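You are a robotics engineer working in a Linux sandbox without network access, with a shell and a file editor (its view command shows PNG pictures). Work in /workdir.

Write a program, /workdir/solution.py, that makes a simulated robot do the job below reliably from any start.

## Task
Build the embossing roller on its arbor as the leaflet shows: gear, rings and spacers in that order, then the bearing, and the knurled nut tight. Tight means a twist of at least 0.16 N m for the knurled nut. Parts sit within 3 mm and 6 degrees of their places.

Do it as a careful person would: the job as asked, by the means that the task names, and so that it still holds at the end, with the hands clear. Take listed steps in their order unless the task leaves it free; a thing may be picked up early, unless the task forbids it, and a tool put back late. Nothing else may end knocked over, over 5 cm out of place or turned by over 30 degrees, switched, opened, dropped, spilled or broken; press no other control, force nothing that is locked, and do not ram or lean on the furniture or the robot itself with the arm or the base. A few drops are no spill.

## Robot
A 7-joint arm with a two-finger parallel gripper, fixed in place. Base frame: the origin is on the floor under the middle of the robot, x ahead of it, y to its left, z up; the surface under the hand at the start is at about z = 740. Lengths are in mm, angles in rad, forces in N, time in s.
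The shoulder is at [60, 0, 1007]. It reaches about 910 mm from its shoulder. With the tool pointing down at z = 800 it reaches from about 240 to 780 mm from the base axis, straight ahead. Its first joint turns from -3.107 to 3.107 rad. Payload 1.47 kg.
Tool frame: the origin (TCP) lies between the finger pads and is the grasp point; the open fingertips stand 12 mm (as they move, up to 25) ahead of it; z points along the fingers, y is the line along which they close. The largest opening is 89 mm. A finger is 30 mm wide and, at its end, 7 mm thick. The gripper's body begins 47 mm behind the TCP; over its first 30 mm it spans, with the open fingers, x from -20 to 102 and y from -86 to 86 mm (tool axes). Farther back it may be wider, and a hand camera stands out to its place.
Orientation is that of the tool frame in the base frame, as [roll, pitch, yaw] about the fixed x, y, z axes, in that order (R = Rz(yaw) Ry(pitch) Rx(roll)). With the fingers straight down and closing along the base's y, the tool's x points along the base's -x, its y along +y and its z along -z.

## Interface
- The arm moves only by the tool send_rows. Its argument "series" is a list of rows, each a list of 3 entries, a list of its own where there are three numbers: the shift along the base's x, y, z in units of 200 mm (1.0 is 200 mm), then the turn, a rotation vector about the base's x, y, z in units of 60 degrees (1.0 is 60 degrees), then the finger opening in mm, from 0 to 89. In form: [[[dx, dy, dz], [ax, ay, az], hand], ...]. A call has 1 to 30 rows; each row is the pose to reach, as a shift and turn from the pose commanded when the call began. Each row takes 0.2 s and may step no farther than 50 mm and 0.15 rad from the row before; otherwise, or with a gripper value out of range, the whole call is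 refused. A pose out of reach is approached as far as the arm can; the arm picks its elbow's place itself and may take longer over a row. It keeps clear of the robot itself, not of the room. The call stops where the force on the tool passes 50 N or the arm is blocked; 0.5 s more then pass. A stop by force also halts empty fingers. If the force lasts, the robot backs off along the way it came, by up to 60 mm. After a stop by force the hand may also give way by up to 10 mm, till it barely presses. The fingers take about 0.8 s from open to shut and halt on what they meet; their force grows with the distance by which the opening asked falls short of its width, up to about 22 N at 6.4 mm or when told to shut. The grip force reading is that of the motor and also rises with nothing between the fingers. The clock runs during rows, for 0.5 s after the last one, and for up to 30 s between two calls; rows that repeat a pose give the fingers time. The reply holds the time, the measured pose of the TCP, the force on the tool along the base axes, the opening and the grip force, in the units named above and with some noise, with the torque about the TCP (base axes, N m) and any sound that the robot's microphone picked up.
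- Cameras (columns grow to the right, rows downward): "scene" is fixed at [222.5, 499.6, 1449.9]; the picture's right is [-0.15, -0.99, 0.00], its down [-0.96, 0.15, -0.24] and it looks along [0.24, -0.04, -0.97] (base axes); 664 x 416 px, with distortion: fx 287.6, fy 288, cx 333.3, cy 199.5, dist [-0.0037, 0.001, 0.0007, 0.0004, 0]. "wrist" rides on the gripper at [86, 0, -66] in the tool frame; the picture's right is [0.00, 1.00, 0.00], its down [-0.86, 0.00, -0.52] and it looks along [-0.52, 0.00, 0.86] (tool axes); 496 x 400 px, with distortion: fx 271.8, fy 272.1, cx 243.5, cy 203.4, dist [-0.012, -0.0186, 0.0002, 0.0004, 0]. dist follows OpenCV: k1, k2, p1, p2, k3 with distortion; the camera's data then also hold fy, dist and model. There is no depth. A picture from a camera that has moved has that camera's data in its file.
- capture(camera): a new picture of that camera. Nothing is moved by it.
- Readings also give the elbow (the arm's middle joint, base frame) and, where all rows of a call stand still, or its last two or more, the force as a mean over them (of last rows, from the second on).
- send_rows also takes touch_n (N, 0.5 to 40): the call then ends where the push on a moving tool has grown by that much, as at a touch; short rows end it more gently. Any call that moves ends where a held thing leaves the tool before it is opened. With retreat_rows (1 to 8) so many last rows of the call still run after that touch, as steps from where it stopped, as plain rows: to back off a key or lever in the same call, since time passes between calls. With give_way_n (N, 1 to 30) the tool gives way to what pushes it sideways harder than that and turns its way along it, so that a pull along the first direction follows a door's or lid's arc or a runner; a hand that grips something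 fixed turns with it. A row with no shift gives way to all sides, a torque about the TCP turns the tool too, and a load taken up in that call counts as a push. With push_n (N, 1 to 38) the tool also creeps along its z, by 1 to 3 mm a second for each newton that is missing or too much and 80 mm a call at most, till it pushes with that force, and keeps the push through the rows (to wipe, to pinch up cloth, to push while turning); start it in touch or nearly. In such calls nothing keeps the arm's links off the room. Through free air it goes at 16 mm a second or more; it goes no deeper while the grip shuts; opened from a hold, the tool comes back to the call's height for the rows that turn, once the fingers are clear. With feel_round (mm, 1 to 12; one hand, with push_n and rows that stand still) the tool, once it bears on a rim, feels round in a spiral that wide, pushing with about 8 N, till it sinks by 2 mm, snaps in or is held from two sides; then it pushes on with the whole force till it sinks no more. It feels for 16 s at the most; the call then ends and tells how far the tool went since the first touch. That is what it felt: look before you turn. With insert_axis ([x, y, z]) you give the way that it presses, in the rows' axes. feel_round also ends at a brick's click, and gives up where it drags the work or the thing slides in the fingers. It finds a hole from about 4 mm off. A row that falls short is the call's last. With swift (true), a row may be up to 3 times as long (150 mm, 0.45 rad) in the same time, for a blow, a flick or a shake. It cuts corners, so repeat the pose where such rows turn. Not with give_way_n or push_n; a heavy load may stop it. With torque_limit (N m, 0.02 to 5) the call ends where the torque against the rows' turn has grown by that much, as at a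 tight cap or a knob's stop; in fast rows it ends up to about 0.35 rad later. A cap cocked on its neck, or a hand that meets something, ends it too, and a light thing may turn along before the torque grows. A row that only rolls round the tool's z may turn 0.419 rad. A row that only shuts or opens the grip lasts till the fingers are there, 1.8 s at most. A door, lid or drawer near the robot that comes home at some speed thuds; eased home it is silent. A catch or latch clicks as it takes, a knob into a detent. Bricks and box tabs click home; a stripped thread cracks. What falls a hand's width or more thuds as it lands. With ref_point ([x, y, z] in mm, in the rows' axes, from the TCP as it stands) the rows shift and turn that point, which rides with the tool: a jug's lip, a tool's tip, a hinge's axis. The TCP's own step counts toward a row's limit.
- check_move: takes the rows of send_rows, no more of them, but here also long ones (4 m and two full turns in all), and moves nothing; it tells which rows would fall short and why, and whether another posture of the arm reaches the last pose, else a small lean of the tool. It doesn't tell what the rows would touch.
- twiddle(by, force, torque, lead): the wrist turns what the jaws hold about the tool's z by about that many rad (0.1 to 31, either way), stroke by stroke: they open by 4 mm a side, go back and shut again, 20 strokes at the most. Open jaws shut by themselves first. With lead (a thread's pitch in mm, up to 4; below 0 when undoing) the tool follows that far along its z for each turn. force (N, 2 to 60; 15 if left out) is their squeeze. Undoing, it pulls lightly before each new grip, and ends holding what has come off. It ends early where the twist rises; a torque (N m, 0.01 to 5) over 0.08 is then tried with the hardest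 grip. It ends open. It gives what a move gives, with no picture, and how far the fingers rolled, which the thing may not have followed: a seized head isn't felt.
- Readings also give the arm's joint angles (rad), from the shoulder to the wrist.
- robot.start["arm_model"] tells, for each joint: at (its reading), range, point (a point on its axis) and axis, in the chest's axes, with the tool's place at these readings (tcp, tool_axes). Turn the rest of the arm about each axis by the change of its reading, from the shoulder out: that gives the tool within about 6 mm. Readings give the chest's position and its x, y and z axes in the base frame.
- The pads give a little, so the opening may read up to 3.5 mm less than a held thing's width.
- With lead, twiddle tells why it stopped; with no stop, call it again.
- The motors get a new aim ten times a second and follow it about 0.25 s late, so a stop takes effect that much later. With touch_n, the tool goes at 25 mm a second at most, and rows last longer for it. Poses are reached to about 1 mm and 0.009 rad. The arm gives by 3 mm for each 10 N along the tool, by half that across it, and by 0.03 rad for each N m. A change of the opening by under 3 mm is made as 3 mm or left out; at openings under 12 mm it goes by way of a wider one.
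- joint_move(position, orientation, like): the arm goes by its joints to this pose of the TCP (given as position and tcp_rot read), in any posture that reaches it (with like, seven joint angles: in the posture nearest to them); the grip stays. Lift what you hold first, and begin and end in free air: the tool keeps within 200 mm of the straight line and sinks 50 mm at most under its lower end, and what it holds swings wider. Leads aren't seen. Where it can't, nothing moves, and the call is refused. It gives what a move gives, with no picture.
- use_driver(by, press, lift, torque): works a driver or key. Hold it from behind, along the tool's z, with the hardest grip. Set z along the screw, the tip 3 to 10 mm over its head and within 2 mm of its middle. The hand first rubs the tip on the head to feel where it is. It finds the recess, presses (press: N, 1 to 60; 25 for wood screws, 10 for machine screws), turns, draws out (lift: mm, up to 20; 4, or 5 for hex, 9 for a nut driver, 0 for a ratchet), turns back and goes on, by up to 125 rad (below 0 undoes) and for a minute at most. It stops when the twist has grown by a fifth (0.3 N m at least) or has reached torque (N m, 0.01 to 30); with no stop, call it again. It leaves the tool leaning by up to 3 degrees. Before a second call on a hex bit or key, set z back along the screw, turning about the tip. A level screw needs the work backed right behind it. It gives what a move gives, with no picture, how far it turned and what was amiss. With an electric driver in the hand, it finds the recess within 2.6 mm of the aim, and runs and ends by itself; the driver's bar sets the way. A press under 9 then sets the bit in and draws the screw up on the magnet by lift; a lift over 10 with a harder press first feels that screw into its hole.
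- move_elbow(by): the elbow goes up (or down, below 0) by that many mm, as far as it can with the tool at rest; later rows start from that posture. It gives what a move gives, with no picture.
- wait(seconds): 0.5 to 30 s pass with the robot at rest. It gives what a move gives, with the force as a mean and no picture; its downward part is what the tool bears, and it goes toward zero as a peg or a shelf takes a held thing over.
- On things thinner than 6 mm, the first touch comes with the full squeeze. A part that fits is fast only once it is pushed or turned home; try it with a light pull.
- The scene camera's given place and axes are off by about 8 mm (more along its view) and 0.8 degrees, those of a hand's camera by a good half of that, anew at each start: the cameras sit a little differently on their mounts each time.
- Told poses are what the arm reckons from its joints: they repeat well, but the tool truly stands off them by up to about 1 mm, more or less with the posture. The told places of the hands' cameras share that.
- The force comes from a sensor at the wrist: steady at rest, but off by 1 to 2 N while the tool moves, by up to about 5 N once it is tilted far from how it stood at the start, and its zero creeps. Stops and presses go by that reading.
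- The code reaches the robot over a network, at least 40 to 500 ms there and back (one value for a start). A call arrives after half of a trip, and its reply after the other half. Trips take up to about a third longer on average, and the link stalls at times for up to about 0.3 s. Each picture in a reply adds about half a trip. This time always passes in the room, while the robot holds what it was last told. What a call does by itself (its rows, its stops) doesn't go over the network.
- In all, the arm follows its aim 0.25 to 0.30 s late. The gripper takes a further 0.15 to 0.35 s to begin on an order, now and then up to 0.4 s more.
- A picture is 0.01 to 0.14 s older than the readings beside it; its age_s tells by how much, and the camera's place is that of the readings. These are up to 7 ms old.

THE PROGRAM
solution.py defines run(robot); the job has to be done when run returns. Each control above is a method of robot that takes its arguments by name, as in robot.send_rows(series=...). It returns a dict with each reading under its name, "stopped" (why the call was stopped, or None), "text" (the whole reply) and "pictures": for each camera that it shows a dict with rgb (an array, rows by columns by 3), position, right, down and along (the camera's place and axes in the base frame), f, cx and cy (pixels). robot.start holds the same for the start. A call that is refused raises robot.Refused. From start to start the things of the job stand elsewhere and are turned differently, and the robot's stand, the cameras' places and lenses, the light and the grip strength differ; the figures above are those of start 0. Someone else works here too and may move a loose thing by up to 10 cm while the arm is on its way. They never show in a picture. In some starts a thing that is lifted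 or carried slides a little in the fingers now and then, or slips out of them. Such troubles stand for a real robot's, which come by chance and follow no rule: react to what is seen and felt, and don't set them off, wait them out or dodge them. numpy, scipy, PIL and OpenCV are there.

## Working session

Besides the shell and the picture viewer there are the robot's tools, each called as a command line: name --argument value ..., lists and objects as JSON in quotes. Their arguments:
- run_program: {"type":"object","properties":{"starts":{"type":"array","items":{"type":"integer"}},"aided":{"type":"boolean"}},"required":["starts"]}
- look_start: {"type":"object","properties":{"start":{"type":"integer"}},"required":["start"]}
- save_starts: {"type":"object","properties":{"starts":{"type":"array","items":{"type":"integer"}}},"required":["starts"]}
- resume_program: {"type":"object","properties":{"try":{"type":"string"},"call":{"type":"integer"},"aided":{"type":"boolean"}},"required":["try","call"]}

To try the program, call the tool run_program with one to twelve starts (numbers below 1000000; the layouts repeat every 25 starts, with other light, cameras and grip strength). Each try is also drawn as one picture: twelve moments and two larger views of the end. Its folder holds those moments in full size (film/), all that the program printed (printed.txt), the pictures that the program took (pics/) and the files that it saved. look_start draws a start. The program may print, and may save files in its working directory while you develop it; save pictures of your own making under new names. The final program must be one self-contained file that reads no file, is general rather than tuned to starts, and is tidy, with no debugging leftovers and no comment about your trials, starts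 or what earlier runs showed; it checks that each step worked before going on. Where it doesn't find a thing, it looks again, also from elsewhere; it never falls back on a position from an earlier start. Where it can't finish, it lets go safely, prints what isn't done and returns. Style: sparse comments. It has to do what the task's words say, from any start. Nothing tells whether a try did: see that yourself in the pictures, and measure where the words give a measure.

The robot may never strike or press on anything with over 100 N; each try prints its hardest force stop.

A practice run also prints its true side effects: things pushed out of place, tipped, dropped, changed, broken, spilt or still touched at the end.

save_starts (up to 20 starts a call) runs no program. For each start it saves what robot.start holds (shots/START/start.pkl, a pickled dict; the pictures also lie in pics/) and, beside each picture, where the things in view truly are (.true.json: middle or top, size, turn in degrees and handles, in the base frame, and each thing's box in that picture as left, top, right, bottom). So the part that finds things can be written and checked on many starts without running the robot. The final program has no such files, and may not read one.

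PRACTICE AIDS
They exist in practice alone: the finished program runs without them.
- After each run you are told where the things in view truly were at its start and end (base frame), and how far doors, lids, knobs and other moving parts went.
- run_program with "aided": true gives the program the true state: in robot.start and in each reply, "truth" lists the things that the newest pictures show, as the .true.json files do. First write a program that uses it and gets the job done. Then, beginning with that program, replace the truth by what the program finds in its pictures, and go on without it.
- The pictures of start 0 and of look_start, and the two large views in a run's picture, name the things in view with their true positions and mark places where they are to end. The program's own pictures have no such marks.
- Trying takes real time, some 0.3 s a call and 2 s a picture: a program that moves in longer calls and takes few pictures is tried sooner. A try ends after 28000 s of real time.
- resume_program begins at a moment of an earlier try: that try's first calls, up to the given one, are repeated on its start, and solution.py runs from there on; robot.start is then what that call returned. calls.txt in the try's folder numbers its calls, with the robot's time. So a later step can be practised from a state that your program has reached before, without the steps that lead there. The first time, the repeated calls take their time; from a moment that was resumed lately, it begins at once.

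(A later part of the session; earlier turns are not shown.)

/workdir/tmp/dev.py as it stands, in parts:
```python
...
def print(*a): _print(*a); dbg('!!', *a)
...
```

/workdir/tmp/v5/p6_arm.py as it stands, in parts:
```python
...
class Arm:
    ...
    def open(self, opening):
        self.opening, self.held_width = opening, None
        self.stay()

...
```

run_program --starts '[702,704,705,708,710,712,713,714,715,717,719,724]'

```text
start 702: the program ran to its end; ended at 610 s after 316 calls; force stops 0; side effects: none; picture: runs/022_start702/film.png
truly, at the start (base frame, mm): drive gear middle [572.0, 239.0, 746.0], turned 83.0 degrees; brass dot ring middle [378.0, 480.0, 747.0], turned -95.0 degrees; black spacer middle [425.0, 171.0, 744.0], turned -165.0 degrees; steel quilting ring middle [325.0, 214.0, 747.0], turned -131.0 degrees; red spacer middle [582.0, 452.0, 744.0], turned -7.0 degrees; blued wave ring middle [563.0, 628.0, 747.0], turned 42.0 degrees; red spacer middle [582.0, 136.0, 744.0], turned 12.0 degrees; steel quilting ring middle [463.0, 484.0, 747.0], turned 85.0 degrees; black spacer middle [355.0, 310.0, 744.0], turned -64.0 degrees; brass dot ring middle [483.0, -38.0, 747.0], turned -170.0 degrees; ball bearing middle [291.0, 395.0, 745.0], turned 179.0 degrees; knurled nut middle [673.0, 229.0, 747.0], turned -69.0 degrees
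truly, at the end (base frame, mm): drive gear middle [460.0, 350.0, 786.0], turned 90.0 degrees; brass dot ring middle [460.0, 350.0, 799.0], turned -150.0 degrees; steel quilting ring middle [460.0, 350.0, 868.0], turned -150.0 degrees; blued wave ring middle [460.0, 350.0, 845.0], turned 31.0 degrees; steel quilting ring middle [460.0, 350.0, 822.0], turned 90.0 degrees; brass dot ring middle [460.0, 350.0, 891.0], turned -151.0 degrees; ball bearing middle [460.0, 350.0, 903.0], turned 161.0 degrees; knurled nut middle [460.0, 350.0, 916.0], turned -39.0 degrees; leaflet middle [772.0, 533.0, 873.0], turned -81.0 degrees
brass dot ring: it slipped out of the fingers
The roller is built and its nut is tight.

start 704: the program ran to its end; ended at 615 s after 287 calls; force stops 0; side effects: none; picture: runs/022_start704/film.png
truly, at the start (base frame, mm): drive gear middle [483.0, -115.0, 746.0], turned -94.0 degrees; brass dot ring middle [556.0, 266.0, 747.0], turned -17.0 degrees; black spacer middle [323.0, 310.0, 744.0], turned -76.0 degrees; steel quilting ring middle [537.0, 134.0, 747.0], turned -108.0 degrees; red spacer middle [395.0, 381.0, 744.0], turned 70.0 degrees; blued wave ring middle [531.0, 686.0, 747.0], turned 21.0 degrees; red spacer middle [265.0, 196.0, 744.0], turned -121.0 degrees; steel quilting ring middle [523.0, 385.0, 747.0], turned -134.0 degrees; black spacer middle [415.0, 525.0, 744.0], turned 54.0 degrees; brass dot ring middle [394.0, 16.0, 747.0], turned -163.0 degrees; ball bearing middle [347.0, 545.0, 745.0], turned 108.0 degrees; knurled nut middle [278.0, 33.0, 747.0], turned 81.0 degrees
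truly, at the end (base frame, mm): drive gear middle [460.0, 250.0, 786.0], turned -30.0 degrees; brass dot ring middle [460.0, 250.0, 799.0], turned -30.0 degrees; steel quilting ring middle [460.0, 250.0, 822.0], turned -90.0 degrees; blued wave ring middle [460.0, 250.0, 845.0], turned -30.0 degrees; steel quilting ring middle [460.0, 250.0, 868.0], turned -151.0 degrees; brass dot ring middle [460.0, 250.0, 891.0], turned -150.0 degrees; ball bearing middle [460.0, 250.0, 903.0], turned 77.0 degrees; knurled nut middle [460.0, 250.0, 916.0], turned 105.0 degrees; leaflet middle [796.0, 439.0, 873.0], turned -94.0 degrees
The roller is built and its nut is tight.

start 705: the program ran to its end; ended at 635 s after 326 calls; force stops 0; side effects: none; picture: runs/022_start705/film.png
truly, at the start (base frame, mm): drive gear middle [632.0, 13.0, 746.0], turned 103.0 degrees; brass dot ring middle [348.0, 462.0, 747.0], turned 43.0 degrees; black spacer middle [378.0, 376.0, 744.0], turned -141.0 degrees; steel quilting ring middle [348.0, -36.0, 747.0], turned 126.0 degrees; red spacer middle [356.0, 257.0, 744.0], turned -171.0 degrees; blued wave ring middle [515.0, 491.0, 747.0], turned -164.0 degrees; red spacer middle [482.0, 96.0, 744.0], turned 10.0 degrees; steel quilting ring middle [509.0, 397.0, 747.0], turned 54.0 degrees; black spacer middle [479.0, 619.0, 744.0], turned 91.0 degrees; brass dot ring middle [231.0, 199.0, 747.0], turned 20.0 degrees; ball bearing middle [608.0, 222.0, 745.0], turned -135.0 degrees; knurled nut middle [439.0, 194.0, 747.0], turned -3.0 degrees
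truly, at the end (base frame, mm): drive gear middle [460.0, 300.0, 786.0], turned 150.0 degrees; brass dot ring middle [460.0, 300.0, 799.0], turned 30.0 degrees; steel quilting ring middle [460.0, 300.0, 868.0], turned 149.0 degrees; blued wave ring middle [460.0, 300.0, 845.0], turned -150.0 degrees; steel quilting ring middle [460.0, 301.0, 822.0], turned -30.0 degrees; brass dot ring middle [460.0, 300.0, 891.0], turned 31.0 degrees; ball bearing middle [460.0, 300.0, 903.0], turned -114.0 degrees; knurled nut middle [460.0, 300.0, 916.0], turned 99.0 degrees; leaflet middle [777.0, 519.0, 873.0], turned -88.0 degrees
brass dot ring: it has slid in the fingers
red spacer: it has slid in the fingers
red spacer: it slipped out of the fingers
red spacer: it stayed on the arbor's shoulder
red spacer: it slipped out of the fingers
The roller is built and its nut is tight.

start 708: the program ran to its end; ended at 684 s after 311 calls; force stops 0; side effects: none; picture: runs/022_start708/film.png
truly, at the start (base frame, mm): drive gear middle [462.0, 436.0, 746.0], turned 32.0 degrees; brass dot ring middle [556.0, 549.0, 747.0], turned 82.0 degrees; black spacer middle [518.0, 129.0, 744.0], turned -88.0 degrees; steel quilting ring middle [506.0, 225.0, 747.0], turned 44.0 degrees; red spacer middle [491.0, 708.0, 744.0], turned 101.0 degrees; blued wave ring middle [421.0, 584.0, 747.0], turned 47.0 degrees; red spacer middle [385.0, 46.0, 744.0], turned 9.0 degrees; steel quilting ring middle [659.0, 499.0, 747.0], turned 60.0 degrees; black spacer middle [674.0, 335.0, 744.0], turned 76.0 degrees; brass dot ring middle [661.0, 198.0, 747.0], turned 70.0 degrees; ball bearing middle [386.0, 357.0, 745.0], turned -43.0 degrees; knurled nut middle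 [605.0, -67.0, 747.0], turned -24.0 degrees
truly, at the end (base frame, mm): drive gear middle [560.0, 350.0, 786.0], turned 30.0 degrees; brass dot ring middle [560.0, 350.0, 891.0], turned 91.0 degrees; steel quilting ring middle [560.0, 350.0, 822.0], turned 30.0 degrees; blued wave ring middle [560.0, 350.0, 845.0], turned 30.0 degrees; steel quilting ring middle [560.0, 350.0, 868.0], turned 31.0 degrees; brass dot ring middle [560.0, 351.0, 799.0], turned 90.0 degrees; ball bearing middle [560.0, 351.0, 903.0], turned -56.0 degrees; knurled nut middle [560.0, 350.0, 916.0], turned 26.0 degrees; leaflet middle [862.0, 561.0, 873.0], turned -79.0 degrees
The roller is built and its nut is tight.

start 710: the program ran to its end; ended at 653 s after 291 calls; force stops 0; side effects: none; picture: runs/022_start710/film.png
truly, at the start (base frame, mm): drive gear middle [584.0, 0.0, 746.0], turned -57.0 degrees; brass dot ring middle [536.0, 633.0, 747.0], turned -69.0 degrees; black spacer middle [341.0, 261.0, 744.0], turned 125.0 degrees; steel quilting ring middle [440.0, -5.0, 747.0], turned 46.0 degrees; red spacer middle [421.0, 536.0, 744.0], turned -179.0 degrees; blued wave ring middle [524.0, 490.0, 747.0], turned -52.0 degrees; red spacer middle [676.0, 148.0, 744.0], turned 23.0 degrees; steel quilting ring middle [614.0, 321.0, 747.0], turned 67.0 degrees; black spacer middle [398.0, 438.0, 744.0], turned -14.0 degrees; brass dot ring middle [351.0, 162.0, 747.0], turned -82.0 degrees; ball bearing middle [490.0, 147.0, 745.0], turned 25.0 degrees; knurled nut middle [585.0, 166.0, 747.0], turned 80.0 degrees
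truly, at the end (base frame, mm): drive gear middle [510.0, 300.0, 786.0], turned -30.0 degrees; brass dot ring middle [510.0, 300.0, 891.0], turned -90.0 degrees; steel quilting ring middle [510.0, 300.0, 868.0], turned 91.0 degrees; blued wave ring middle [510.0, 300.0, 845.0], turned -91.0 degrees; steel quilting ring middle [510.0, 300.0, 822.0], turned 90.0 degrees; brass dot ring middle [510.0, 300.0, 799.0], turned -90.0 degrees; ball bearing middle [510.0, 300.0, 903.0], turned 39.0 degrees; knurled nut middle [510.0, 300.0, 916.0], turned 111.0 degrees; leaflet middle [804.0, 467.0, 873.0], turned -90.0 degrees
knurled nut: it slipped out of the fingers
The roller is built and its nut is tight.

start 712: the program ran to its end; ended at 646 s after 323 calls; force stops 0; side effects: none; picture: runs/022_start712/film.png
truly, at the start (base frame, mm): drive gear middle [443.0, 201.0, 746.0], turned 162.0 degrees; brass dot ring middle [344.0, 722.0, 747.0], turned 152.0 degrees; black spacer middle [548.0, 92.0, 744.0], turned -97.0 degrees; steel quilting ring middle [512.0, 305.0, 747.0], turned -145.0 degrees; red spacer middle [275.0, 616.0, 744.0], turned 123.0 degrees; blued wave ring middle [442.0, 603.0, 747.0], turned 108.0 degrees; red spacer middle [289.0, 388.0, 744.0], turned -77.0 degrees; steel quilting ring middle [355.0, 299.0, 747.0], turned -136.0 degrees; black spacer middle [547.0, 472.0, 744.0], turned -6.0 degrees; brass dot ring middle [316.0, 528.0, 747.0], turned -144.0 degrees; ball bearing middle [570.0, 673.0, 745.0], turned -54.0 degrees; knurled nut middle [691.0, 292.0, 747.0], turned -134.0 degrees
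truly, at the end (base frame, mm): drive gear middle [460.0, 400.0, 786.0], turned 151.0 degrees; brass dot ring middle [460.0, 401.0, 891.0], turned 150.0 degrees; steel quilting ring middle [460.0, 401.0, 822.0], turned -150.0 degrees; blued wave ring middle [460.0, 400.0, 845.0], turned 90.0 degrees; steel quilting ring middle [459.0, 400.0, 868.0], turned -151.0 degrees; brass dot ring middle [460.0, 400.0, 799.0], turned -150.0 degrees; ball bearing middle [460.0, 400.0, 903.0], turned -63.0 degrees; knurled nut middle [460.0, 400.0, 916.0], turned -111.0 degrees; leaflet middle [752.0, 651.0, 873.0], turned -99.0 degrees
The roller is built and its nut is tight.

start 713: the program ran to its end; ended at 618 s after 315 calls; force stops 0; side effects: none; picture: runs/022_start713/film.png
truly, at the start (base frame, mm): drive gear middle [283.0, -218.0, 746.0], turned 34.0 degrees; brass dot ring middle [441.0, -293.0, 747.0], turned -140.0 degrees; black spacer middle [64.0, -522.0, 744.0], turned -116.0 degrees; steel quilting ring middle [133.0, -626.0, 747.0], turned 152.0 degrees; red spacer middle [342.0, -303.0, 744.0], turned -7.0 degrees; blued wave ring middle [757.0, -322.0, 747.0], turned 24.0 degrees; red spacer middle [182.0, -481.0, 744.0], turned -20.0 degrees; steel quilting ring middle [499.0, -432.0, 747.0], turned 138.0 degrees; black spacer middle [210.0, -376.0, 744.0], turned -178.0 degrees; brass dot ring middle [381.0, -548.0, 747.0], turned -40.0 degrees; ball bearing middle [571.0, -352.0, 745.0], turned 66.0 degrees; knurled nut middle [94.0, -287.0, 747.0], turned -99.0 degrees
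truly, at the end (base frame, mm): drive gear middle [350.0, -410.0, 786.0], turned 0.0 degrees; brass dot ring middle [350.0, -410.0, 891.0], turned -180.0 degrees; steel quilting ring middle [350.0, -410.0, 868.0], turned -180.0 degrees; blued wave ring middle [350.0, -410.0, 845.0], turned 0.0 degrees; steel quilting ring middle [350.0, -410.0, 822.0], turned 120.0 degrees; brass dot ring middle [350.0, -410.0, 799.0], turned -59.0 degrees; ball bearing middle [350.0, -410.0, 903.0], turned 46.0 degrees; knurled nut middle [350.0, -410.0, 916.0], turned -67.0 degrees
drive gear: it has slid in the fingers
The roller is built and its nut is tight.

start 714: the program ran to its end; ended at 628 s after 286 calls; force stops 0; side effects: none; picture: runs/022_start714/film.png
truly, at the start (base frame, mm): drive gear middle [559.0, 55.0, 746.0], turned -3.0 degrees; brass dot ring middle [236.0, 376.0, 747.0], turned -131.0 degrees; black spacer middle [375.0, 315.0, 744.0], turned 127.0 degrees; steel quilting ring middle [509.0, 179.0, 747.0], turned -72.0 degrees; red spacer middle [284.0, 295.0, 744.0], turned -124.0 degrees; blued wave ring middle [335.0, 413.0, 747.0], turned 42.0 degrees; red spacer middle [592.0, 331.0, 744.0], turned -173.0 degrees; steel quilting ring middle [245.0, 701.0, 747.0], turned 142.0 degrees; black spacer middle [373.0, 497.0, 744.0], turned 87.0 degrees; brass dot ring middle [443.0, 443.0, 747.0], turned -62.0 degrees; ball bearing middle [559.0, 246.0, 745.0], turned -12.0 degrees; knurled nut middle [338.0, 236.0, 747.0], turned -68.0 degrees
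truly, at the end (base frame, mm): drive gear middle [467.0, 325.0, 786.0], turned 15.0 degrees; brass dot ring middle [467.0, 325.0, 891.0], turned -166.0 degrees; steel quilting ring middle [467.0, 325.0, 822.0], turned -45.0 degrees; blued wave ring middle [467.0, 325.0, 845.0], turned 15.0 degrees; steel quilting ring middle [467.0, 326.0, 868.0], turned 135.0 degrees; black spacer middle [467.0, 325.0, 879.0], turned 74.0 degrees; brass dot ring middle [467.0, 325.0, 799.0], turned -106.0 degrees; ball bearing middle [467.0, 325.0, 903.0], turned 0.0 degrees; knurled nut middle [467.0, 325.0, 916.0], turned -84.0 degrees
The roller is built and its nut is tight.

start 715: the program ran to its end; ended at 658 s after 348 calls; force stops 0; side effects: none; picture: runs/022_start715/film.png
truly, at the start (base frame, mm): drive gear middle [669.0, 259.0, 746.0], turned -166.0 degrees; brass dot ring middle [601.0, 551.0, 747.0], turned -149.0 degrees; black spacer middle [363.0, 319.0, 744.0], turned 75.0 degrees; steel quilting ring middle [523.0, -11.0, 747.0], turned 65.0 degrees; red spacer middle [391.0, 210.0, 744.0], turned -25.0 degrees; blued wave ring middle [559.0, 242.0, 747.0], turned 170.0 degrees; red spacer middle [423.0, 75.0, 744.0], turned 146.0 degrees; steel quilting ring middle [608.0, 410.0, 747.0], turned -127.0 degrees; black spacer middle [394.0, 566.0, 744.0], turned -47.0 degrees; brass dot ring middle [475.0, 203.0, 747.0], turned 76.0 degrees; ball bearing middle [467.0, 548.0, 745.0], turned 118.0 degrees; knurled nut middle [384.0, 428.0, 747.0], turned 112.0 degrees
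truly, at the end (base frame, mm): drive gear middle [510.0, 350.0, 786.0], turned -150.0 degrees; brass dot ring middle [510.0, 350.0, 891.0], turned -149.0 degrees; steel quilting ring middle [510.0, 350.0, 868.0], turned 150.0 degrees; blued wave ring middle [510.0, 350.0, 845.0], turned -90.0 degrees; red spacer middle [510.0, 350.0, 856.0], turned 150.0 degrees; steel quilting ring middle [510.0, 350.0, 822.0], turned 91.0 degrees; black spacer middle [510.0, 350.0, 879.0], turned -89.0 degrees; brass dot ring middle [510.0, 350.0, 799.0], turned 90.0 degrees; ball bearing middle [510.0, 351.0, 903.0], turned 102.0 degrees; knurled nut middle [510.0, 350.0, 916.0], turned 98.0 degrees; leaflet middle [773.0, 570.0, 873.0], turned -89.0 degrees
blued wave ring: it slipped out of the fingers
steel quilting ring: it slipped out of the fingers
knurled nut: it has slid in the fingers
knurled nut: it slipped out of the fingers
The roller is built and its nut is tight.

start 717: the program ran to its end; ended at 700 s after 306 calls; force stops 0; side effects: none; picture: runs/022_start717/film.png
truly, at the start (base frame, mm): drive gear middle [575.0, 319.0, 746.0], turned 42.0 degrees; brass dot ring middle [543.0, 701.0, 747.0], turned -80.0 degrees; black spacer middle [455.0, 577.0, 744.0], turned -50.0 degrees; steel quilting ring middle [469.0, 49.0, 747.0], turned 131.0 degrees; red spacer middle [297.0, 429.0, 744.0], turned -172.0 degrees; blued wave ring middle [349.0, 644.0, 747.0], turned 139.0 degrees; red spacer middle [487.0, 320.0, 744.0], turned -45.0 degrees; steel quilting ring middle [553.0, 445.0, 747.0], turned -108.0 degrees; black spacer middle [353.0, 769.0, 744.0], turned 72.0 degrees; brass dot ring middle [434.0, 187.0, 747.0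], turned -59.0 degrees; ball bearing middle [322.0, 324.0, 745.0], turned 170.0 degrees; knurled nut middle [368.0, 418.0, 747.0], turned 96.0 degrees
truly, at the end (base frame, mm): drive gear middle [460.0, 450.0, 786.0], turned 90.0 degrees; brass dot ring middle [460.0, 450.0, 799.0], turned -90.0 degrees; steel quilting ring middle [460.0, 450.0, 868.0], turned 151.0 degrees; blued wave ring middle [460.0, 450.0, 845.0], turned 150.0 degrees; steel quilting ring middle [460.0, 450.0, 822.0], turned -30.0 degrees; brass dot ring middle [460.0, 450.0, 891.0], turned -30.0 degrees; ball bearing middle [460.0, 450.0, 903.0], turned 167.0 degrees; knurled nut middle [460.0, 450.0, 916.0], turned 85.0 degrees; leaflet middle [782.0, 612.0, 873.0], turned -98.0 degrees
The roller is built and its nut is tight.

start 719: the program ran to its end; ended at 697 s after 330 calls; force stops 0; side effects: none; picture: runs/022_start719/film.png
truly, at the start (base frame, mm): drive gear middle [636.0, 171.0, 746.0], turned 41.0 degrees; brass dot ring middle [639.0, 620.0, 747.0], turned -145.0 degrees; black spacer middle [634.0, 280.0, 744.0], turned 56.0 degrees; steel quilting ring middle [539.0, -31.0, 747.0], turned -22.0 degrees; red spacer middle [343.0, 509.0, 744.0], turned 87.0 degrees; blued wave ring middle [461.0, 495.0, 747.0], turned -9.0 degrees; red spacer middle [610.0, 406.0, 744.0], turned -149.0 degrees; steel quilting ring middle [415.0, 230.0, 747.0], turned 122.0 degrees; black spacer middle [387.0, 349.0, 744.0], turned 56.0 degrees; brass dot ring middle [352.0, 74.0, 747.0], turned 60.0 degrees; knurled nut middle [701.0, 370.0, 747.0], turned 88.0 degrees
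truly, at the end (base frame, mm): drive gear middle [510.0, 350.0, 786.0], turned 90.0 degrees; brass dot ring middle [510.0, 350.0, 799.0], turned -150.0 degrees; steel quilting ring middle [510.0, 350.0, 868.0], turned 30.0 degrees; blued wave ring middle [510.0, 350.0, 845.0], turned -30.0 degrees; steel quilting ring middle [510.0, 350.0, 822.0], turned 151.0 degrees; brass dot ring middle [510.0, 350.0, 891.0], turned 91.0 degrees; ball bearing middle [510.0, 351.0, 903.0], turned 128.0 degrees; knurled nut middle [510.0, 350.0, 916.0], turned 95.0 degrees; leaflet middle [858.0, 505.0, 873.0], turned -89.0 degrees
The roller is built and its nut is tight.

start 724: the program ran to its end; ended at 578 s after 283 calls; force stops 0; side effects: none; picture: runs/022_start724/film.png
truly, at the start (base frame, mm): drive gear middle [158.0, -267.0, 746.0], turned 57.0 degrees; brass dot ring middle [632.0, -374.0, 747.0], turned 112.0 degrees; black spacer middle [354.0, -219.0, 744.0], turned -94.0 degrees; steel quilting ring middle [367.0, -557.0, 747.0], turned -3.0 degrees; red spacer middle [394.0, -299.0, 744.0], turned -132.0 degrees; blued wave ring middle [644.0, -494.0, 747.0], turned -12.0 degrees; red spacer middle [200.0, -589.0, 744.0], turned 49.0 degrees; steel quilting ring middle [488.0, -516.0, 747.0], turned 179.0 degrees; black spacer middle [798.0, -406.0, 744.0], turned 74.0 degrees; brass dot ring middle [110.0, -399.0, 747.0], turned 157.0 degrees; ball bearing middle [608.0, -260.0, 745.0], turned -108.0 degrees; knurled nut middle [220.0, -481.0, 747.0], turned 162.0 degrees
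truly, at the end (base frame, mm): drive gear middle [400.0, -410.0, 786.0], turned 60.0 degrees; brass dot ring middle [400.0, -410.0, 799.0], turned 120.0 degrees; steel quilting ring middle [400.0, -410.0, 868.0], turned 1.0 degrees; blued wave ring middle [400.0, -410.0, 845.0], turned 0.0 degrees; steel quilting ring middle [400.0, -410.0, 822.0], turned 61.0 degrees; brass dot ring middle [400.0, -410.0, 891.0], turned 121.0 degrees; ball bearing middle [400.0, -410.0, 903.0], turned -133.0 degrees; knurled nut middle [400.0, -410.0, 916.0], turned -175.0 degrees
The roller is built and its nut is tight.
```

```bash
cd /workdir && md5sum solution.py && wc -l solution.py && cat tmp/seats.py && ls | head -50
```

```text
fee342ee687b4bb7b6d9d80fd8cb3eab  solution.py
1202 solution.py
import sys,glob,json,numpy as np,cv2
sys.path.insert(0,'/workdir')
import solution as S
from PIL import Image
rows=[]
for d in sorted(glob.glob('/workdir/runs/'+sys.argv[1])):
    pics=[]
    for f in sorted(glob.glob(d+'/pics/*_wrist.json')):
        j=json.load(open(f))
        pos,right,down,along=(np.array(j[k]) for k in('position','right','down','along'))
        y=right; z=-0.517*down+0.856*along; x=np.cross(y,z)
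        tcp=pos-86*x+66*z
        pics.append((f,j,tcp,z))
    arb=pics[-1][2]
    sel=[p for p in pics if np.linalg.norm(p[2]-arb)<5 and p[3][2]<-0.99]
    # keep pictures with open fingers only: the one after each release
    tiles=[]
    for f,j,tcp,z in sel:
        j=dict(j);j['rgb']=np.array(Image.open(f[:-4]+'png').convert('RGB'))
        v=S.View(j)
        u,w=v.project(np.array([[arb[0],arb[1],865.]]))[0]
        c=cv2.getRectSubPix(j['rgb'],(110,170),(float(u),float(w)))
        tiles.append(cv2.resize(c,(66,102),interpolation=cv2.INTER_AREA))
    tiles=tiles[-24:]+[np.zeros((102,66,3),np.uint8)]*(24-len(tiles))
    r=np.hstack(tiles).copy(); cv2.putText(r,d[-3:],(2,12),0,0.45,(255,255,0),1); rows.append(r)
    print(d[-3:],len(sel),end='; ')
im=np.vstack(rows); im=im[:,:np.nonzero(im.any((0,2)))[0].max()+1]
Image.fromarray(im).save('/workdir/tmp/seats.png')
pics
runs
shots
solution.py
src
start0
tmp
```

```bash
cd /workdir && cat solution.py | head -420
```

```text
"""Builds the embossing roller: finds the parts, threads them on the arbor and tightens the nut."""
from collections import namedtuple
from contextlib import suppress

import cv2
import numpy as np
from scipy import ndimage
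from scipy.optimize import least_squares
from scipy.spatial.transform import Rotation

# Lengths in mm, angles in rad. "face" is the radius of the flat top, "bore" the half width of its hole.
Kind = namedtuple("Kind", "name radius height face bore hexagonal")
GEAR = Kind("drive gear", 29.0, 12.0, 24.9, 10.3, True)
BRASS = Kind("brass dot ring", 28.0, 14.0, 26.25, 10.45, True)
STEEL = Kind("steel quilting ring", 28.0, 14.0, 26.25, 10.45, True)
BLUE = Kind("blued wave ring", 28.0, 14.0, 26.7, 10.35, True)
BLACK = Kind("black spacer", 22.0, 9.0, 21.35, 10.35, True)
RED = Kind("red spacer", 22.0, 9.0, 21.5, 10.35, True)
BEARING = Kind("ball bearing", 16.0, 10.0, 12.8, 9.25, False)
NUT = Kind("knurled nut", 18.0, 14.0, 17.0, 6.0, False)
LEAFLET_ORDER = (GEAR, BRASS, BLACK, STEEL, RED, BLUE, RED, STEEL, BLACK, BRASS, BEARING, NUT)
LOOKALIKES = ({GEAR, STEEL, BRASS}, {BLACK, BEARING, NUT})
# "sharpness" is the scale, in pixels per mm, of the view that told the kind.
Part = namedtuple("Part", "kind place sharpness")

# The arbor, in heights over the bench. Two flats of its hexagon face along the plate's length.
BENCH = 740.0
PLATE = np.array([55.0, 45.0])
PLATE_TOP, SEAT, HEX_TOP, TIP = BENCH + 10, BENCH + 40, BENCH + 157, BENCH + 186
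# The leaflet stands like a tent: its ridge and its rear foot lie so far behind its front foot.
LEAFLET_HALF_WIDTH, LEAFLET_RIDGE, LEAFLET_DEPTH = 210.0, (135.0, 265.0), 193.0
MAP_STEP = 6.0
THREAD_START, PITCH, NUT_TORQUE = TIP - 8, 1.5, 0.25

SHOULDER = np.array([60.0, 0.0, 1007.0])
UPPER_ARM, FOREARM, WRIST_SWING, CAMERA_SLANT = 297.7, 351.2, 2.7, 0.543
# Heights of the TCP: with the palm just over the arbor, with the fingers over it, and with them over the leaflet.
PALM_CLEAR, CRUISE, LOOKOUT = TIP - 42, TIP + 40, BENCH + 320
TIP_GAP, SHIFT_LIFT, WIDE_OPEN = 2.0, 32.0, 89.0
TILTS = (0.2, -0.2, 0.35, -0.35, 0.5, -0.5, 0.65, 0.8, 0.95)
# Places to look down on, along and across the bench: from the arbor, and from where a part fell.
SURVEY = [(-300, 0), (0, 0), (300, 0)] + [(along, across) for along in (-160, 160, 480, -480) for across in (-170, 170)]
ROUND_ABOUT = [(0, 0), (-130, -100), (130, -100), (130, 100), (-130, 100)]

GREY = np.array([-0.2, -0.16, 0.0])
UP = np.array([0.0, 0.0, 1.0])


def wrap(angle, period=2 * np.pi):
    return (angle + period / 2) % period - period / 2


def heading(angle):
    return np.stack([np.cos(angle), np.sin(angle), np.zeros_like(angle, float)], -1)


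def at(xy, z):
    return np.array([xy[0], xy[1], z], float)


def apart(a, b):
    return float(np.hypot(a[0] - b[0], a[1] - b[1]))


def unit(vector):
    return vector / (np.linalg.norm(vector) + 1e-9)


def turn(vector):
    return Rotation.from_rotvec(vector).as_matrix()


class View:
    """A picture with its camera. Colours are (log G/R, log G/B, log G), counted from the bench's green."""

    def __init__(self, picture, mount=None):
        self.lens = [picture[key] for key in ("f", "fy", "cx", "cy", "dist")]
        self.told = (np.array(picture["position"], float),
                     np.array([picture[key] for key in ("right", "down", "along")], float).T)
        self.remount(np.zeros(6) if mount is None else mount)
        self.smooth = cv2.GaussianBlur(picture["rgb"].astype(np.float32), (0, 0), 0.7)
        log = np.log(self.smooth + 8)
        colour = np.dstack([log[..., 1] - log[..., 0], log[..., 1] - log[..., 2], log[..., 1]])
        green = (colour[..., 0] > 0.1) & (colour[..., 1] > 0.03) & (colour[..., 0] + colour[..., 1] > 0.22)
        self.open = np.zeros(log.shape[:2], np.uint8)
        self.open[2:-2, 2:-2] = 1
        self.colour = colour - (np.median(colour[green], 0) if green.sum() > 500 else np.float32([0.2, 0.14, 4.7]))

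    def remount(self, mount):
        """Corrects the camera's told place by a shift and a turn in its own axes."""
        place, axes = self.told
        self.place, self.axes = place + axes @ mount[:3], axes @ turn(mount[3:])

    def project(self, points):
        fx, fy, cx, cy, (k1, k2, p1, p2, k3) = self.lens
        q = (points - self.place) @ self.axes
        depth = np.maximum(q[..., 2], 1e-3)
        x, y = q[..., 0] / depth, q[..., 1] / depth
        r2 = x * x + y * y
        gain = 1 + r2 * (k1 + r2 * (k2 + r2 * k3))
        u = fx * (x * gain + 2 * p1 * x * y + p2 * (r2 + 2 * x * x)) + cx
        v = fy * (y * gain + p1 * (r2 + 2 * y * y) + 2 * p2 * x * y) + cy
        return np.where((r2 < 2.6)[..., None], np.stack([u, v], -1), -1e3)

    def scale(self, point):
        """Pixels per mm at a point."""
        return self.lens[0] / max((point - self.place) @ self.axes[:, 2], 20)

    def blank(self, image, points):
        pixels = self.project(points)
        pixels = pixels[pixels[:, 0] > -1e3].round().astype(np.int32)
        if len(pixels) > 2:
            cv2.fillConvexPoly(image, cv2.convexHull(pixels), (0, 0, 0))

    def hide(self, points):
        """Leaves out what lies behind the convex body with these points."""
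        self.blank(self.open, points)

    def shows(self, pixels):
        return sample(self.open, pixels) > 0

    def colours(self, points):
        """The colours at points of the room, and whether the picture covers them."""
        pixels = self.project(points)
        return sample(self.colour, pixels), self.shows(pixels)


def sample(image, pixels):
    grid = pixels.reshape(-1, pixels.shape[-2], 2).astype(np.float32)
    values = cv2.remap(image, grid, None, cv2.INTER_LINEAR, borderMode=cv2.BORDER_REPLICATE)
    return values.reshape(pixels.shape[:-1] + image.shape[2:])


def unlike_bench(colour):
    """0 on the green bench, 1 on anything else."""
    return np.clip((np.hypot(colour[..., 0], colour[..., 1] * 1.2) - 0.08) / 0.08, 0, 1)


def level_grid(centre, reach, step, z):
    x, y = np.meshgrid(np.arange(-reach, reach + step / 2, step), np.arange(-reach, reach + step / 2, step))
    return np.dstack([x + centre[0], y + centre[1], np.full(x.shape, z, float)])


def box_mean(image, size):
    return cv2.blur(image.astype(np.float32), (size, size), borderType=cv2.BORDER_CONSTANT)


def spot_plate(view):
    """The likeliest place of the arbor's plate, a grey patch amid green, and its score."""
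    grid = level_grid((200, 0), 900, 4.0, PLATE_TOP - 3)
    colour, seen = view.colours(grid)
    grey = seen & (np.abs(colour[..., 0] + 0.22) < 0.13) & (np.abs(colour[..., 1] + 0.15) < 0.13)
    grey &= np.abs(colour[..., 2]) < 0.65
    green = seen & (unlike_bench(colour) < 0.5)
    around = (box_mean(green, 61) * 61 ** 2 - box_mean(green, 27) * 27 ** 2) / (61 ** 2 - 27 ** 2)
    score = box_mean(grey, 19) ** 2 * around
    best = np.unravel_index(score.argmax(), score.shape)
    return grid[best][:2], float(score[best])


def match_shape(image, grid, kernel_at, angles):
    """The x, y and turn at which a kernel, given as a function of its own coordinates, fits best, and the score."""
    best = (None, -np.inf)
    for angle in angles:
        kernel = kernel_at(turn(angle * UP)).astype(np.float32)
        _, score, _, (column, row) = cv2.minMaxLoc(cv2.matchTemplate(image.astype(np.float32), kernel, cv2.TM_CCORR))
        if score > best[1]:
            best = (np.array([*grid[row + len(kernel) // 2, column + len(kernel) // 2, :2], angle]), score)
    return best


def share(region):
    return region / region.sum()


def match_plate(view, near):
    def kernel_at(axes):
        out = (np.abs(patch @ axes[:, :2]) - PLATE).max(-1)
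        return share((out < 0) & (out > -12)) - share((out > 0) & (out < 12))

    patch, grid = level_grid((0, 0), 90, 2.0, 0), level_grid(near, 130, 2.0, PLATE_TOP - 2)
    colour, seen = view.colours(grid)
    return match_shape(unlike_bench(colour) * seen, grid, kernel_at, np.radians(np.arange(0, 180, 2)))


def match_leaflet(bare, seen, grid):
    """The middle of the leaflet's foot and its turn: a patch never seen bare, with bare bench before and beside it."""
    def kernel_at(axes):
        along, depth = np.abs(patch @ axes[:, 0]) - LEAFLET_HALF_WIDTH, patch @ axes[:, 1]
        under = (along < 0) & (depth > 0) & (depth < 150)
        border = under & (depth < 100) & ((along > -30) | (depth < 30))
        before = (along < 0) & (depth < 0) & (depth > -30)
        beside = (along > 0) & (along < 30) & (depth > 0) & (depth < 60)
        return share(before) + share(beside) - share(border) - share(under)

    patch = level_grid((0, 0), 45 * MAP_STEP, MAP_STEP, 0)
    return match_shape(bare + 0.25 * ~seen, grid, kernel_at, np.radians(np.arange(0, 360, 2)))


def ring(radius, z, count=24):
    """Points of a level circle round the z axis, and their outward directions."""
    out = heading(np.arange(count) * 2 * np.pi / count)
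    return radius * out + z * UP, out


def polygon(half_widths, half_lengths, z, count):
    """Points on the sides of a level polygon whose first side faces x, and their outward directions."""
    out = heading(np.arange(len(half_widths)) * 2 * np.pi / len(half_widths))
    along = np.cross(UP, out) * np.array(half_lengths)[:, None]
    points = (out * np.array(half_widths)[:, None])[:, None] + along[:, None] * np.linspace(-1, 1, count)[:, None]
    return points.reshape(-1, 3) + z * UP, np.repeat(out, count, 0)


def arbor_outlines(eye):
    """Edges of the plate and of the top as seen from eye: points, tangents, outward ways, in the arbor's axes."""
    sight = -eye * [1, 1, 0] / np.hypot(*eye[:2])
    side = np.cross(UP, sight)

    def level(points, out, keep):
        return np.stack([points[keep], np.cross(UP, out[keep]), out[keep]])

    points, out = polygon(PLATE[[0, 1, 0, 1]] - 0.4, PLATE[[1, 0, 1, 0]] - 6, PLATE_TOP, 12)
    unhidden = (np.abs(points @ side) > 22) | (points @ sight < 0)
    plate = level(points, out, unhidden & (((points - eye) * out).sum(1) > 5))
    points, out = polygon([9.4] * 6, [4.0] * 6, HEX_TOP - 0.5, 5)
    shoulder = level(points, out, (np.abs(points @ side) > 7.5) | (points @ sight < 0))
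    points, out = ring(4.3, TIP, 32)
    tip = level(points, out, out @ sight > 0.3)
    pin = np.array([[4.9 * way + z * UP, UP, way] for way in (side, -side) for z in np.linspace(TIP - 14, TIP - 4, 6)])
    return plate, np.concatenate([shoulder, tip, pin.transpose(1, 0, 2)], 1)


def drawn(view, points, tangents, outward):
    """An outline's pixels and its outward normals in the picture."""
    pixels = view.project(points)
    normals = (view.project(points + 0.2 * tangents) - pixels)[:, ::-1] * [1, -1]
    normals /= np.linalg.norm(normals, axis=1, keepdims=True) + 1e-9
    return pixels, normals * np.sign((normals * (view.project(points + 0.2 * outward) - pixels)).sum(1))[:, None]


def shift_to_edges(image, pixels, normals, span):
    """Shifts an outline as a whole to where the image falls off most across it."""
    moved = pixels + level_grid((0, 0), span, 1.0, 0)[..., :2].reshape(-1, 1, 2)
    fall = np.tanh((sample(image, moved - 1.5 * normals) - sample(image, moved + 1.5 * normals)) / 25)
    best = fall.mean(1).argmax()
    return moved[best], np.clip(fall[best], 0, 1)


def snap_to_edges(image, pixels, normals, span):
    """Moves each point of an outline to the steepest fall of the image within span pixels."""
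    steps = np.arange(-span - 1, span + 1.01, 0.125)
    profile = sample(image, pixels[:, None] + normals[:, None] * steps[:, None])
    fall = -8 * ndimage.gaussian_filter1d(profile, 4, axis=1, order=1, mode="nearest")[:, 8:-8]
    best = fall.argmax(1)
    strength = fall.max(1) * (best > 0) * (best < fall.shape[1] - 1)
    return pixels + normals * steps[8:-8][best][:, None], np.clip(strength / 15, 0, 1)


def fit_arbor(views, guess):
    """Fits the arbor's x, y and turn together with the wrist camera's mounting error to views from all round."""
    def misses(x):
        errors = []
        for view, points, marks, normals, weights in found:
            view.remount(x[3:9])
            pixels = view.project(points @ turn(x[2] * UP).T + at(x, 0))
            errors.append((((pixels - marks) * normals).sum(1) + x[9]) * weights)
        return np.concatenate(errors + [(x - prior) / spread])

    x = prior = np.concatenate([guess, np.zeros(7)])
    spread = np.array([20, 20, 0.3, 3, 3, 4, 0.008, 0.008, 0.008, 0.3]) * 3
    for search, span in ((shift_to_edges, 32), (shift_to_edges, 8), (snap_to_edges, 3), (snap_to_edges, 2),
                         (snap_to_edges, 2)):
        found, spin = [], turn(x[2] * UP)
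        for view in views:
            view.remount(x[3:9])
            greyness = view.smooth @ np.float32([1, -1, 1])
            for points, tangents, outward in arbor_outlines((view.place - at(x, 0)) @ spin):
                pixels, normals = drawn(view, points @ spin.T + at(x, 0), tangents @ spin.T, outward @ spin.T)
                marks, weights = search(greyness, pixels, normals, span)
                found.append((view, points, marks, normals, weights * view.shows(marks)))
        x = least_squares(misses, x, x_scale=spread, loss="cauchy", f_scale=min(span / 5, 2)).x
    weights = np.concatenate([entry[4] for entry in found])
    agreeing = (np.abs(misses(x)[:len(weights)]) < 0.8) & (weights > 0.3)
    on_top = np.concatenate([entry[1][:, 2] > SEAT for entry in found])
    return x[:3], x[3:9], min(agreeing[on_top].mean(), agreeing[~on_top].mean())


def face_outline(kind):
    """The edges of a part's flat top: points, tangents, and the ways that lead off the face."""
    rim, rim_out = ring(kind.face, 0, 48)
    hole, hole_out = ring(kind.bore, 0, 36)
    if kind.hexagonal:
        hole, hole_out = polygon([kind.bore] * 6, [0.42 * kind.bore] * 6, 0, 6)
    out = np.vstack([rim_out, -hole_out])
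    return np.stack([np.vstack([rim, hole]), np.cross(UP, out), out])


def bore_turn(view, centre):
    """The way that one flat of a hexagonal bore faces, from the directions of the edges round it."""
    grid = level_grid(centre, 16, 0.25, centre[2])
    patch = cv2.GaussianBlur(np.sqrt(sample(view.smooth, view.project(grid)) + 4), (0, 0), 1.5)
    slope = np.gradient(patch, axis=1) + 1j * np.gradient(patch, axis=0)
    edge = np.sqrt((slope ** 2).sum(-1))
    spoke = (grid - centre) @ [1, 1j, 0]
    weight = np.abs(edge) ** 1.5 * (np.abs(np.abs(spoke) - 10.8) < 2.2)
    weight *= np.abs(np.cos(np.angle(edge) - np.angle(spoke))) > 0.8
    return np.angle((weight * np.exp(6j * np.angle(edge))).sum()) / 6


def fit_face(view, kind, guess, reach, free_height=False):
    """Fits a part's level top within reach of guess: its middle, the turn of its bore, and a score up to 1."""
    pixels = view.project(ring((kind.face + kind.bore) / 2, 0, 48)[0] + guess)
    tones = sample(view.smooth, pixels)[view.shows(pixels)]
    if len(tones) < 12:
        return guess, 0.0, 0.0
    tone = np.median(tones[np.argsort(tones[:, 2] / (tones[:, 0] + 8))[:6]] if kind is BEARING else tones, 0)
    likeness = np.linalg.norm(view.smooth - tone, axis=-1) * np.float32(-150 / (np.linalg.norm(tone) + 30))
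    centre, angle, free = np.array(guess, float), 0.0, np.array([1, 1, free_height])
    for search, span in ((shift_to_edges, int(reach * view.scale(guess)) + 1), (shift_to_edges, 2),
                         (snap_to_edges, 2), (snap_to_edges, 1.5)):
        outline = face_outline(kind) @ turn(angle * UP).T
        points, tangents, outward = outline[:, view.shows(view.project(outline[0] + centre))]
        if len(points) < 12:
            return guess, 0.0, 0.0
        pixels, normals = drawn(view, points + centre, tangents, outward)
        marks, strengths = search(likeness, pixels, normals, span)
        # An edge that faces the camera shows its chamfer, and so is less sure.
        sure = np.where(outward @ (centre - view.place) > -0.3 * apart(centre, view.place), 1.0, 0.4)

        def misses(shift):
            errors = ((view.project(points + centre + shift * free) - marks) * normals).sum(1)
            return np.append(errors * strengths * sure, (centre + shift - guess) / [20, 20, 5])

        centre += least_squares(misses, np.zeros(3), loss="cauchy", f_scale=span / 3).x * free
        if kind.hexagonal:
            angle = bore_turn(view, centre)
    agreeing = strengths * sure * (np.linalg.norm(marks - pixels, axis=1) < 1.3)
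    on_rim = (points * outward).sum(1) > 0
    rim = agreeing[on_rim].sum() / (sure[on_rim].sum() + 1)
    return centre, angle, np.sqrt(rim * (agreeing[~on_rim].sum() + 2 * rim) / (sure[~on_rim].sum() + 2))


def toothed(view, centre):
    """How strongly the gear's 30 teeth show round a face."""
    return np.abs(np.fft.rfft(view.colours(ring(26.8, 0, 256)[0] + centre)[0][:, 2])[30]) / 128


def match_silhouette(view, near, kind):
    """Where near a place a part of this size best explains what covers the bench, and the score."""
    top = at(near, BENCH + kind.height)
    grid, patch = level_grid(top, kind.radius + 22, 1.0, top[2]), level_grid((0, 0), kind.radius + 14, 1.0, 0)
    foot = at(view.place - top, 0) * kind.height / (view.place[2] - BENCH)
    from_top, from_foot = (np.linalg.norm(patch - middle, axis=-1) - kind.radius for middle in (0, foot))
    outside = np.minimum(from_top, from_foot)
    kernel = share((from_top < -1.5) & (from_top > -5.5)) - share((outside > 0.5) & (outside < 4.5))
    colour, seen = view.colours(grid)
    return match_shape(unlike_bench(colour) * seen, grid, lambda _: kernel, [0])


def coloured_kind(green, yellow, brassy):
    """The kind that has a top of this colour, or None for a grey one."""
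    if green + 0.3 * yellow < -0.3:
        return RED
    if green - yellow > 0.25:
        return BLUE
    return BRASS if brassy else None


def kind_by_colour(view, middle, size):
    """Tells apart the kinds that have about the size of the given one."""
    grid = level_grid(middle, size.radius - 3, 1.0, BENCH + size.height)
    out = np.linalg.norm(grid[..., :2] - middle[:2], axis=-1) / (size.radius - 3)
    colour = view.colours(grid)[0] - GREY
    green, yellow, light = np.median(colour[(out > 0.55) & (out < 0.9)], 0)
    if size is NUT:
        return BEARING if light - 2 * green + yellow > 0.2 else NUT
    # Glare can bleach a brass face, but not the wall of its bore.
    return coloured_kind(green, yellow, np.percentile(colour[out < 1] @ [-1, 1, 0], 96) > 0.5) or size


def identify(view, near):
    """The part that lies on the bench at about this place, or None."""
    fits = [(*match_silhouette(view, near, size), size) for size in (NUT, BLACK, STEEL)]
    middle, contrast, size = max(fits, key=lambda fit: fit[1])
    kind = kind_by_colour(view, middle, size)
    sight = view.place - at(middle, BENCH + kind.height)
    sharpness = view.scale(view.place - sight) * sight[2] / np.linalg.norm(sight)
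    if kind in (STEEL, BRASS):
        centre = fit_face(view, GEAR, at(middle, BENCH + GEAR.height), 10)[0]
        kind = GEAR if toothed(view, centre) > 0.05 * sharpness else kind
    centre, _, score = fit_face(view, kind, at(middle, BENCH + kind.height), 6 if kind is BEARING else 10)
    # From afar the bearing's narrow seal blurs, and close by the gear's teeth break up its rim.
    needed = 0.1 if kind is BEARING and sharpness < 1 else 0.25 if kind is GEAR else 0.4
    face, hole = (ring(radius, 0)[0] + centre for radius in (0.75 * kind.radius, 2.0))
    covered = unlike_bench(view.colours(face)[0]).mean() > 0.7
    holed = np.median(sample(view.smooth, view.project(hole)).max(-1)) < \
        0.85 * np.median(sample(view.smooth, view.project(face)).max(-1))
    whole = view.shows(view.project(ring(kind.radius, 0)[0] + centre)).mean() > 0.8
    if contrast > 0.45 and score > needed and sharpness > 0.45 and covered and holed and whole:
        return Part(kind, centre[:2], sharpness)
    return None


def find_parts(view):
    """All loose parts that a view shows well enough."""
    grid = level_grid(view.place + view.axes[:, 2] * (view.place[2] - BENCH), 460, 2.0, BENCH + 9)
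    colour, seen = view.colours(grid)
    seen &= np.linalg.norm(grid - view.place, axis=-1) < 1.7 * (view.place[2] - BENCH) + 30
    solid, seen = (unlike_bench(colour) * seen).astype(np.float32), seen.astype(np.float32)
    out = np.linalg.norm(level_grid((0, 0), 36, 2.0, 0), axis=-1)
    score = np.zeros_like(solid)
    for radius in (17, 22, 28):
        inside, outside = share((out > 0.45 * radius) & (out < radius)), share((out > radius + 2) & (out < radius + 8))
        around = cv2.filter2D(solid, -1, outside) / (cv2.filter2D(seen, -1, outside) + 1e-3)
        score = np.maximum(score, (cv2.filter2D(solid, -1, inside) - around) * (cv2.filter2D(seen, -1, inside) > 0.9))
    peaks = (score > 0.45) & (score == ndimage.maximum_filter(score, 19))
    parts = []
    for near in grid[peaks][np.argsort(-score[peaks])]:
        if all(apart(near, other.place) > other.kind.radius + 10 for other in parts):
            parts += filter(None, [identify(view, near)])
```

```bash
cd /workdir && ls runs | tail -26 && python tmp/seats.py '022_*' && cp tmp/seats.png tmp/seats_022.png && python tmp/seats.py '021_*' && cp tmp/seats.png tmp/seats_021.png && python -c "
from PIL import Image
for n in ('021','022'): print(Image.open(f'tmp/seats_{n}.png').size)"
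```

```text
020_start520
020_start523
021_start523
021_start600
021_start601
021_start603
021_start606
021_start607
021_start609
021_start611
021_start620
021_start621
021_start622
021_start623
022_start702
022_start704
022_start705
022_start708
022_start710
022_start712
022_start713
022_start714
022_start715
022_start717
022_start719
022_start724
702 24; 704 24; 705 29; 708 24; 710 24; 712 24; 713 25; 714 25; 715 26; 717 24; 719 24; 724 24; 523 24; 600 24; 601 24; 603 24; 606 24; 607 33; 609 24; 611 25; 620 24; 621 23; 622 24; 623 24; (1584, 1224)
(1584, 1224)
```

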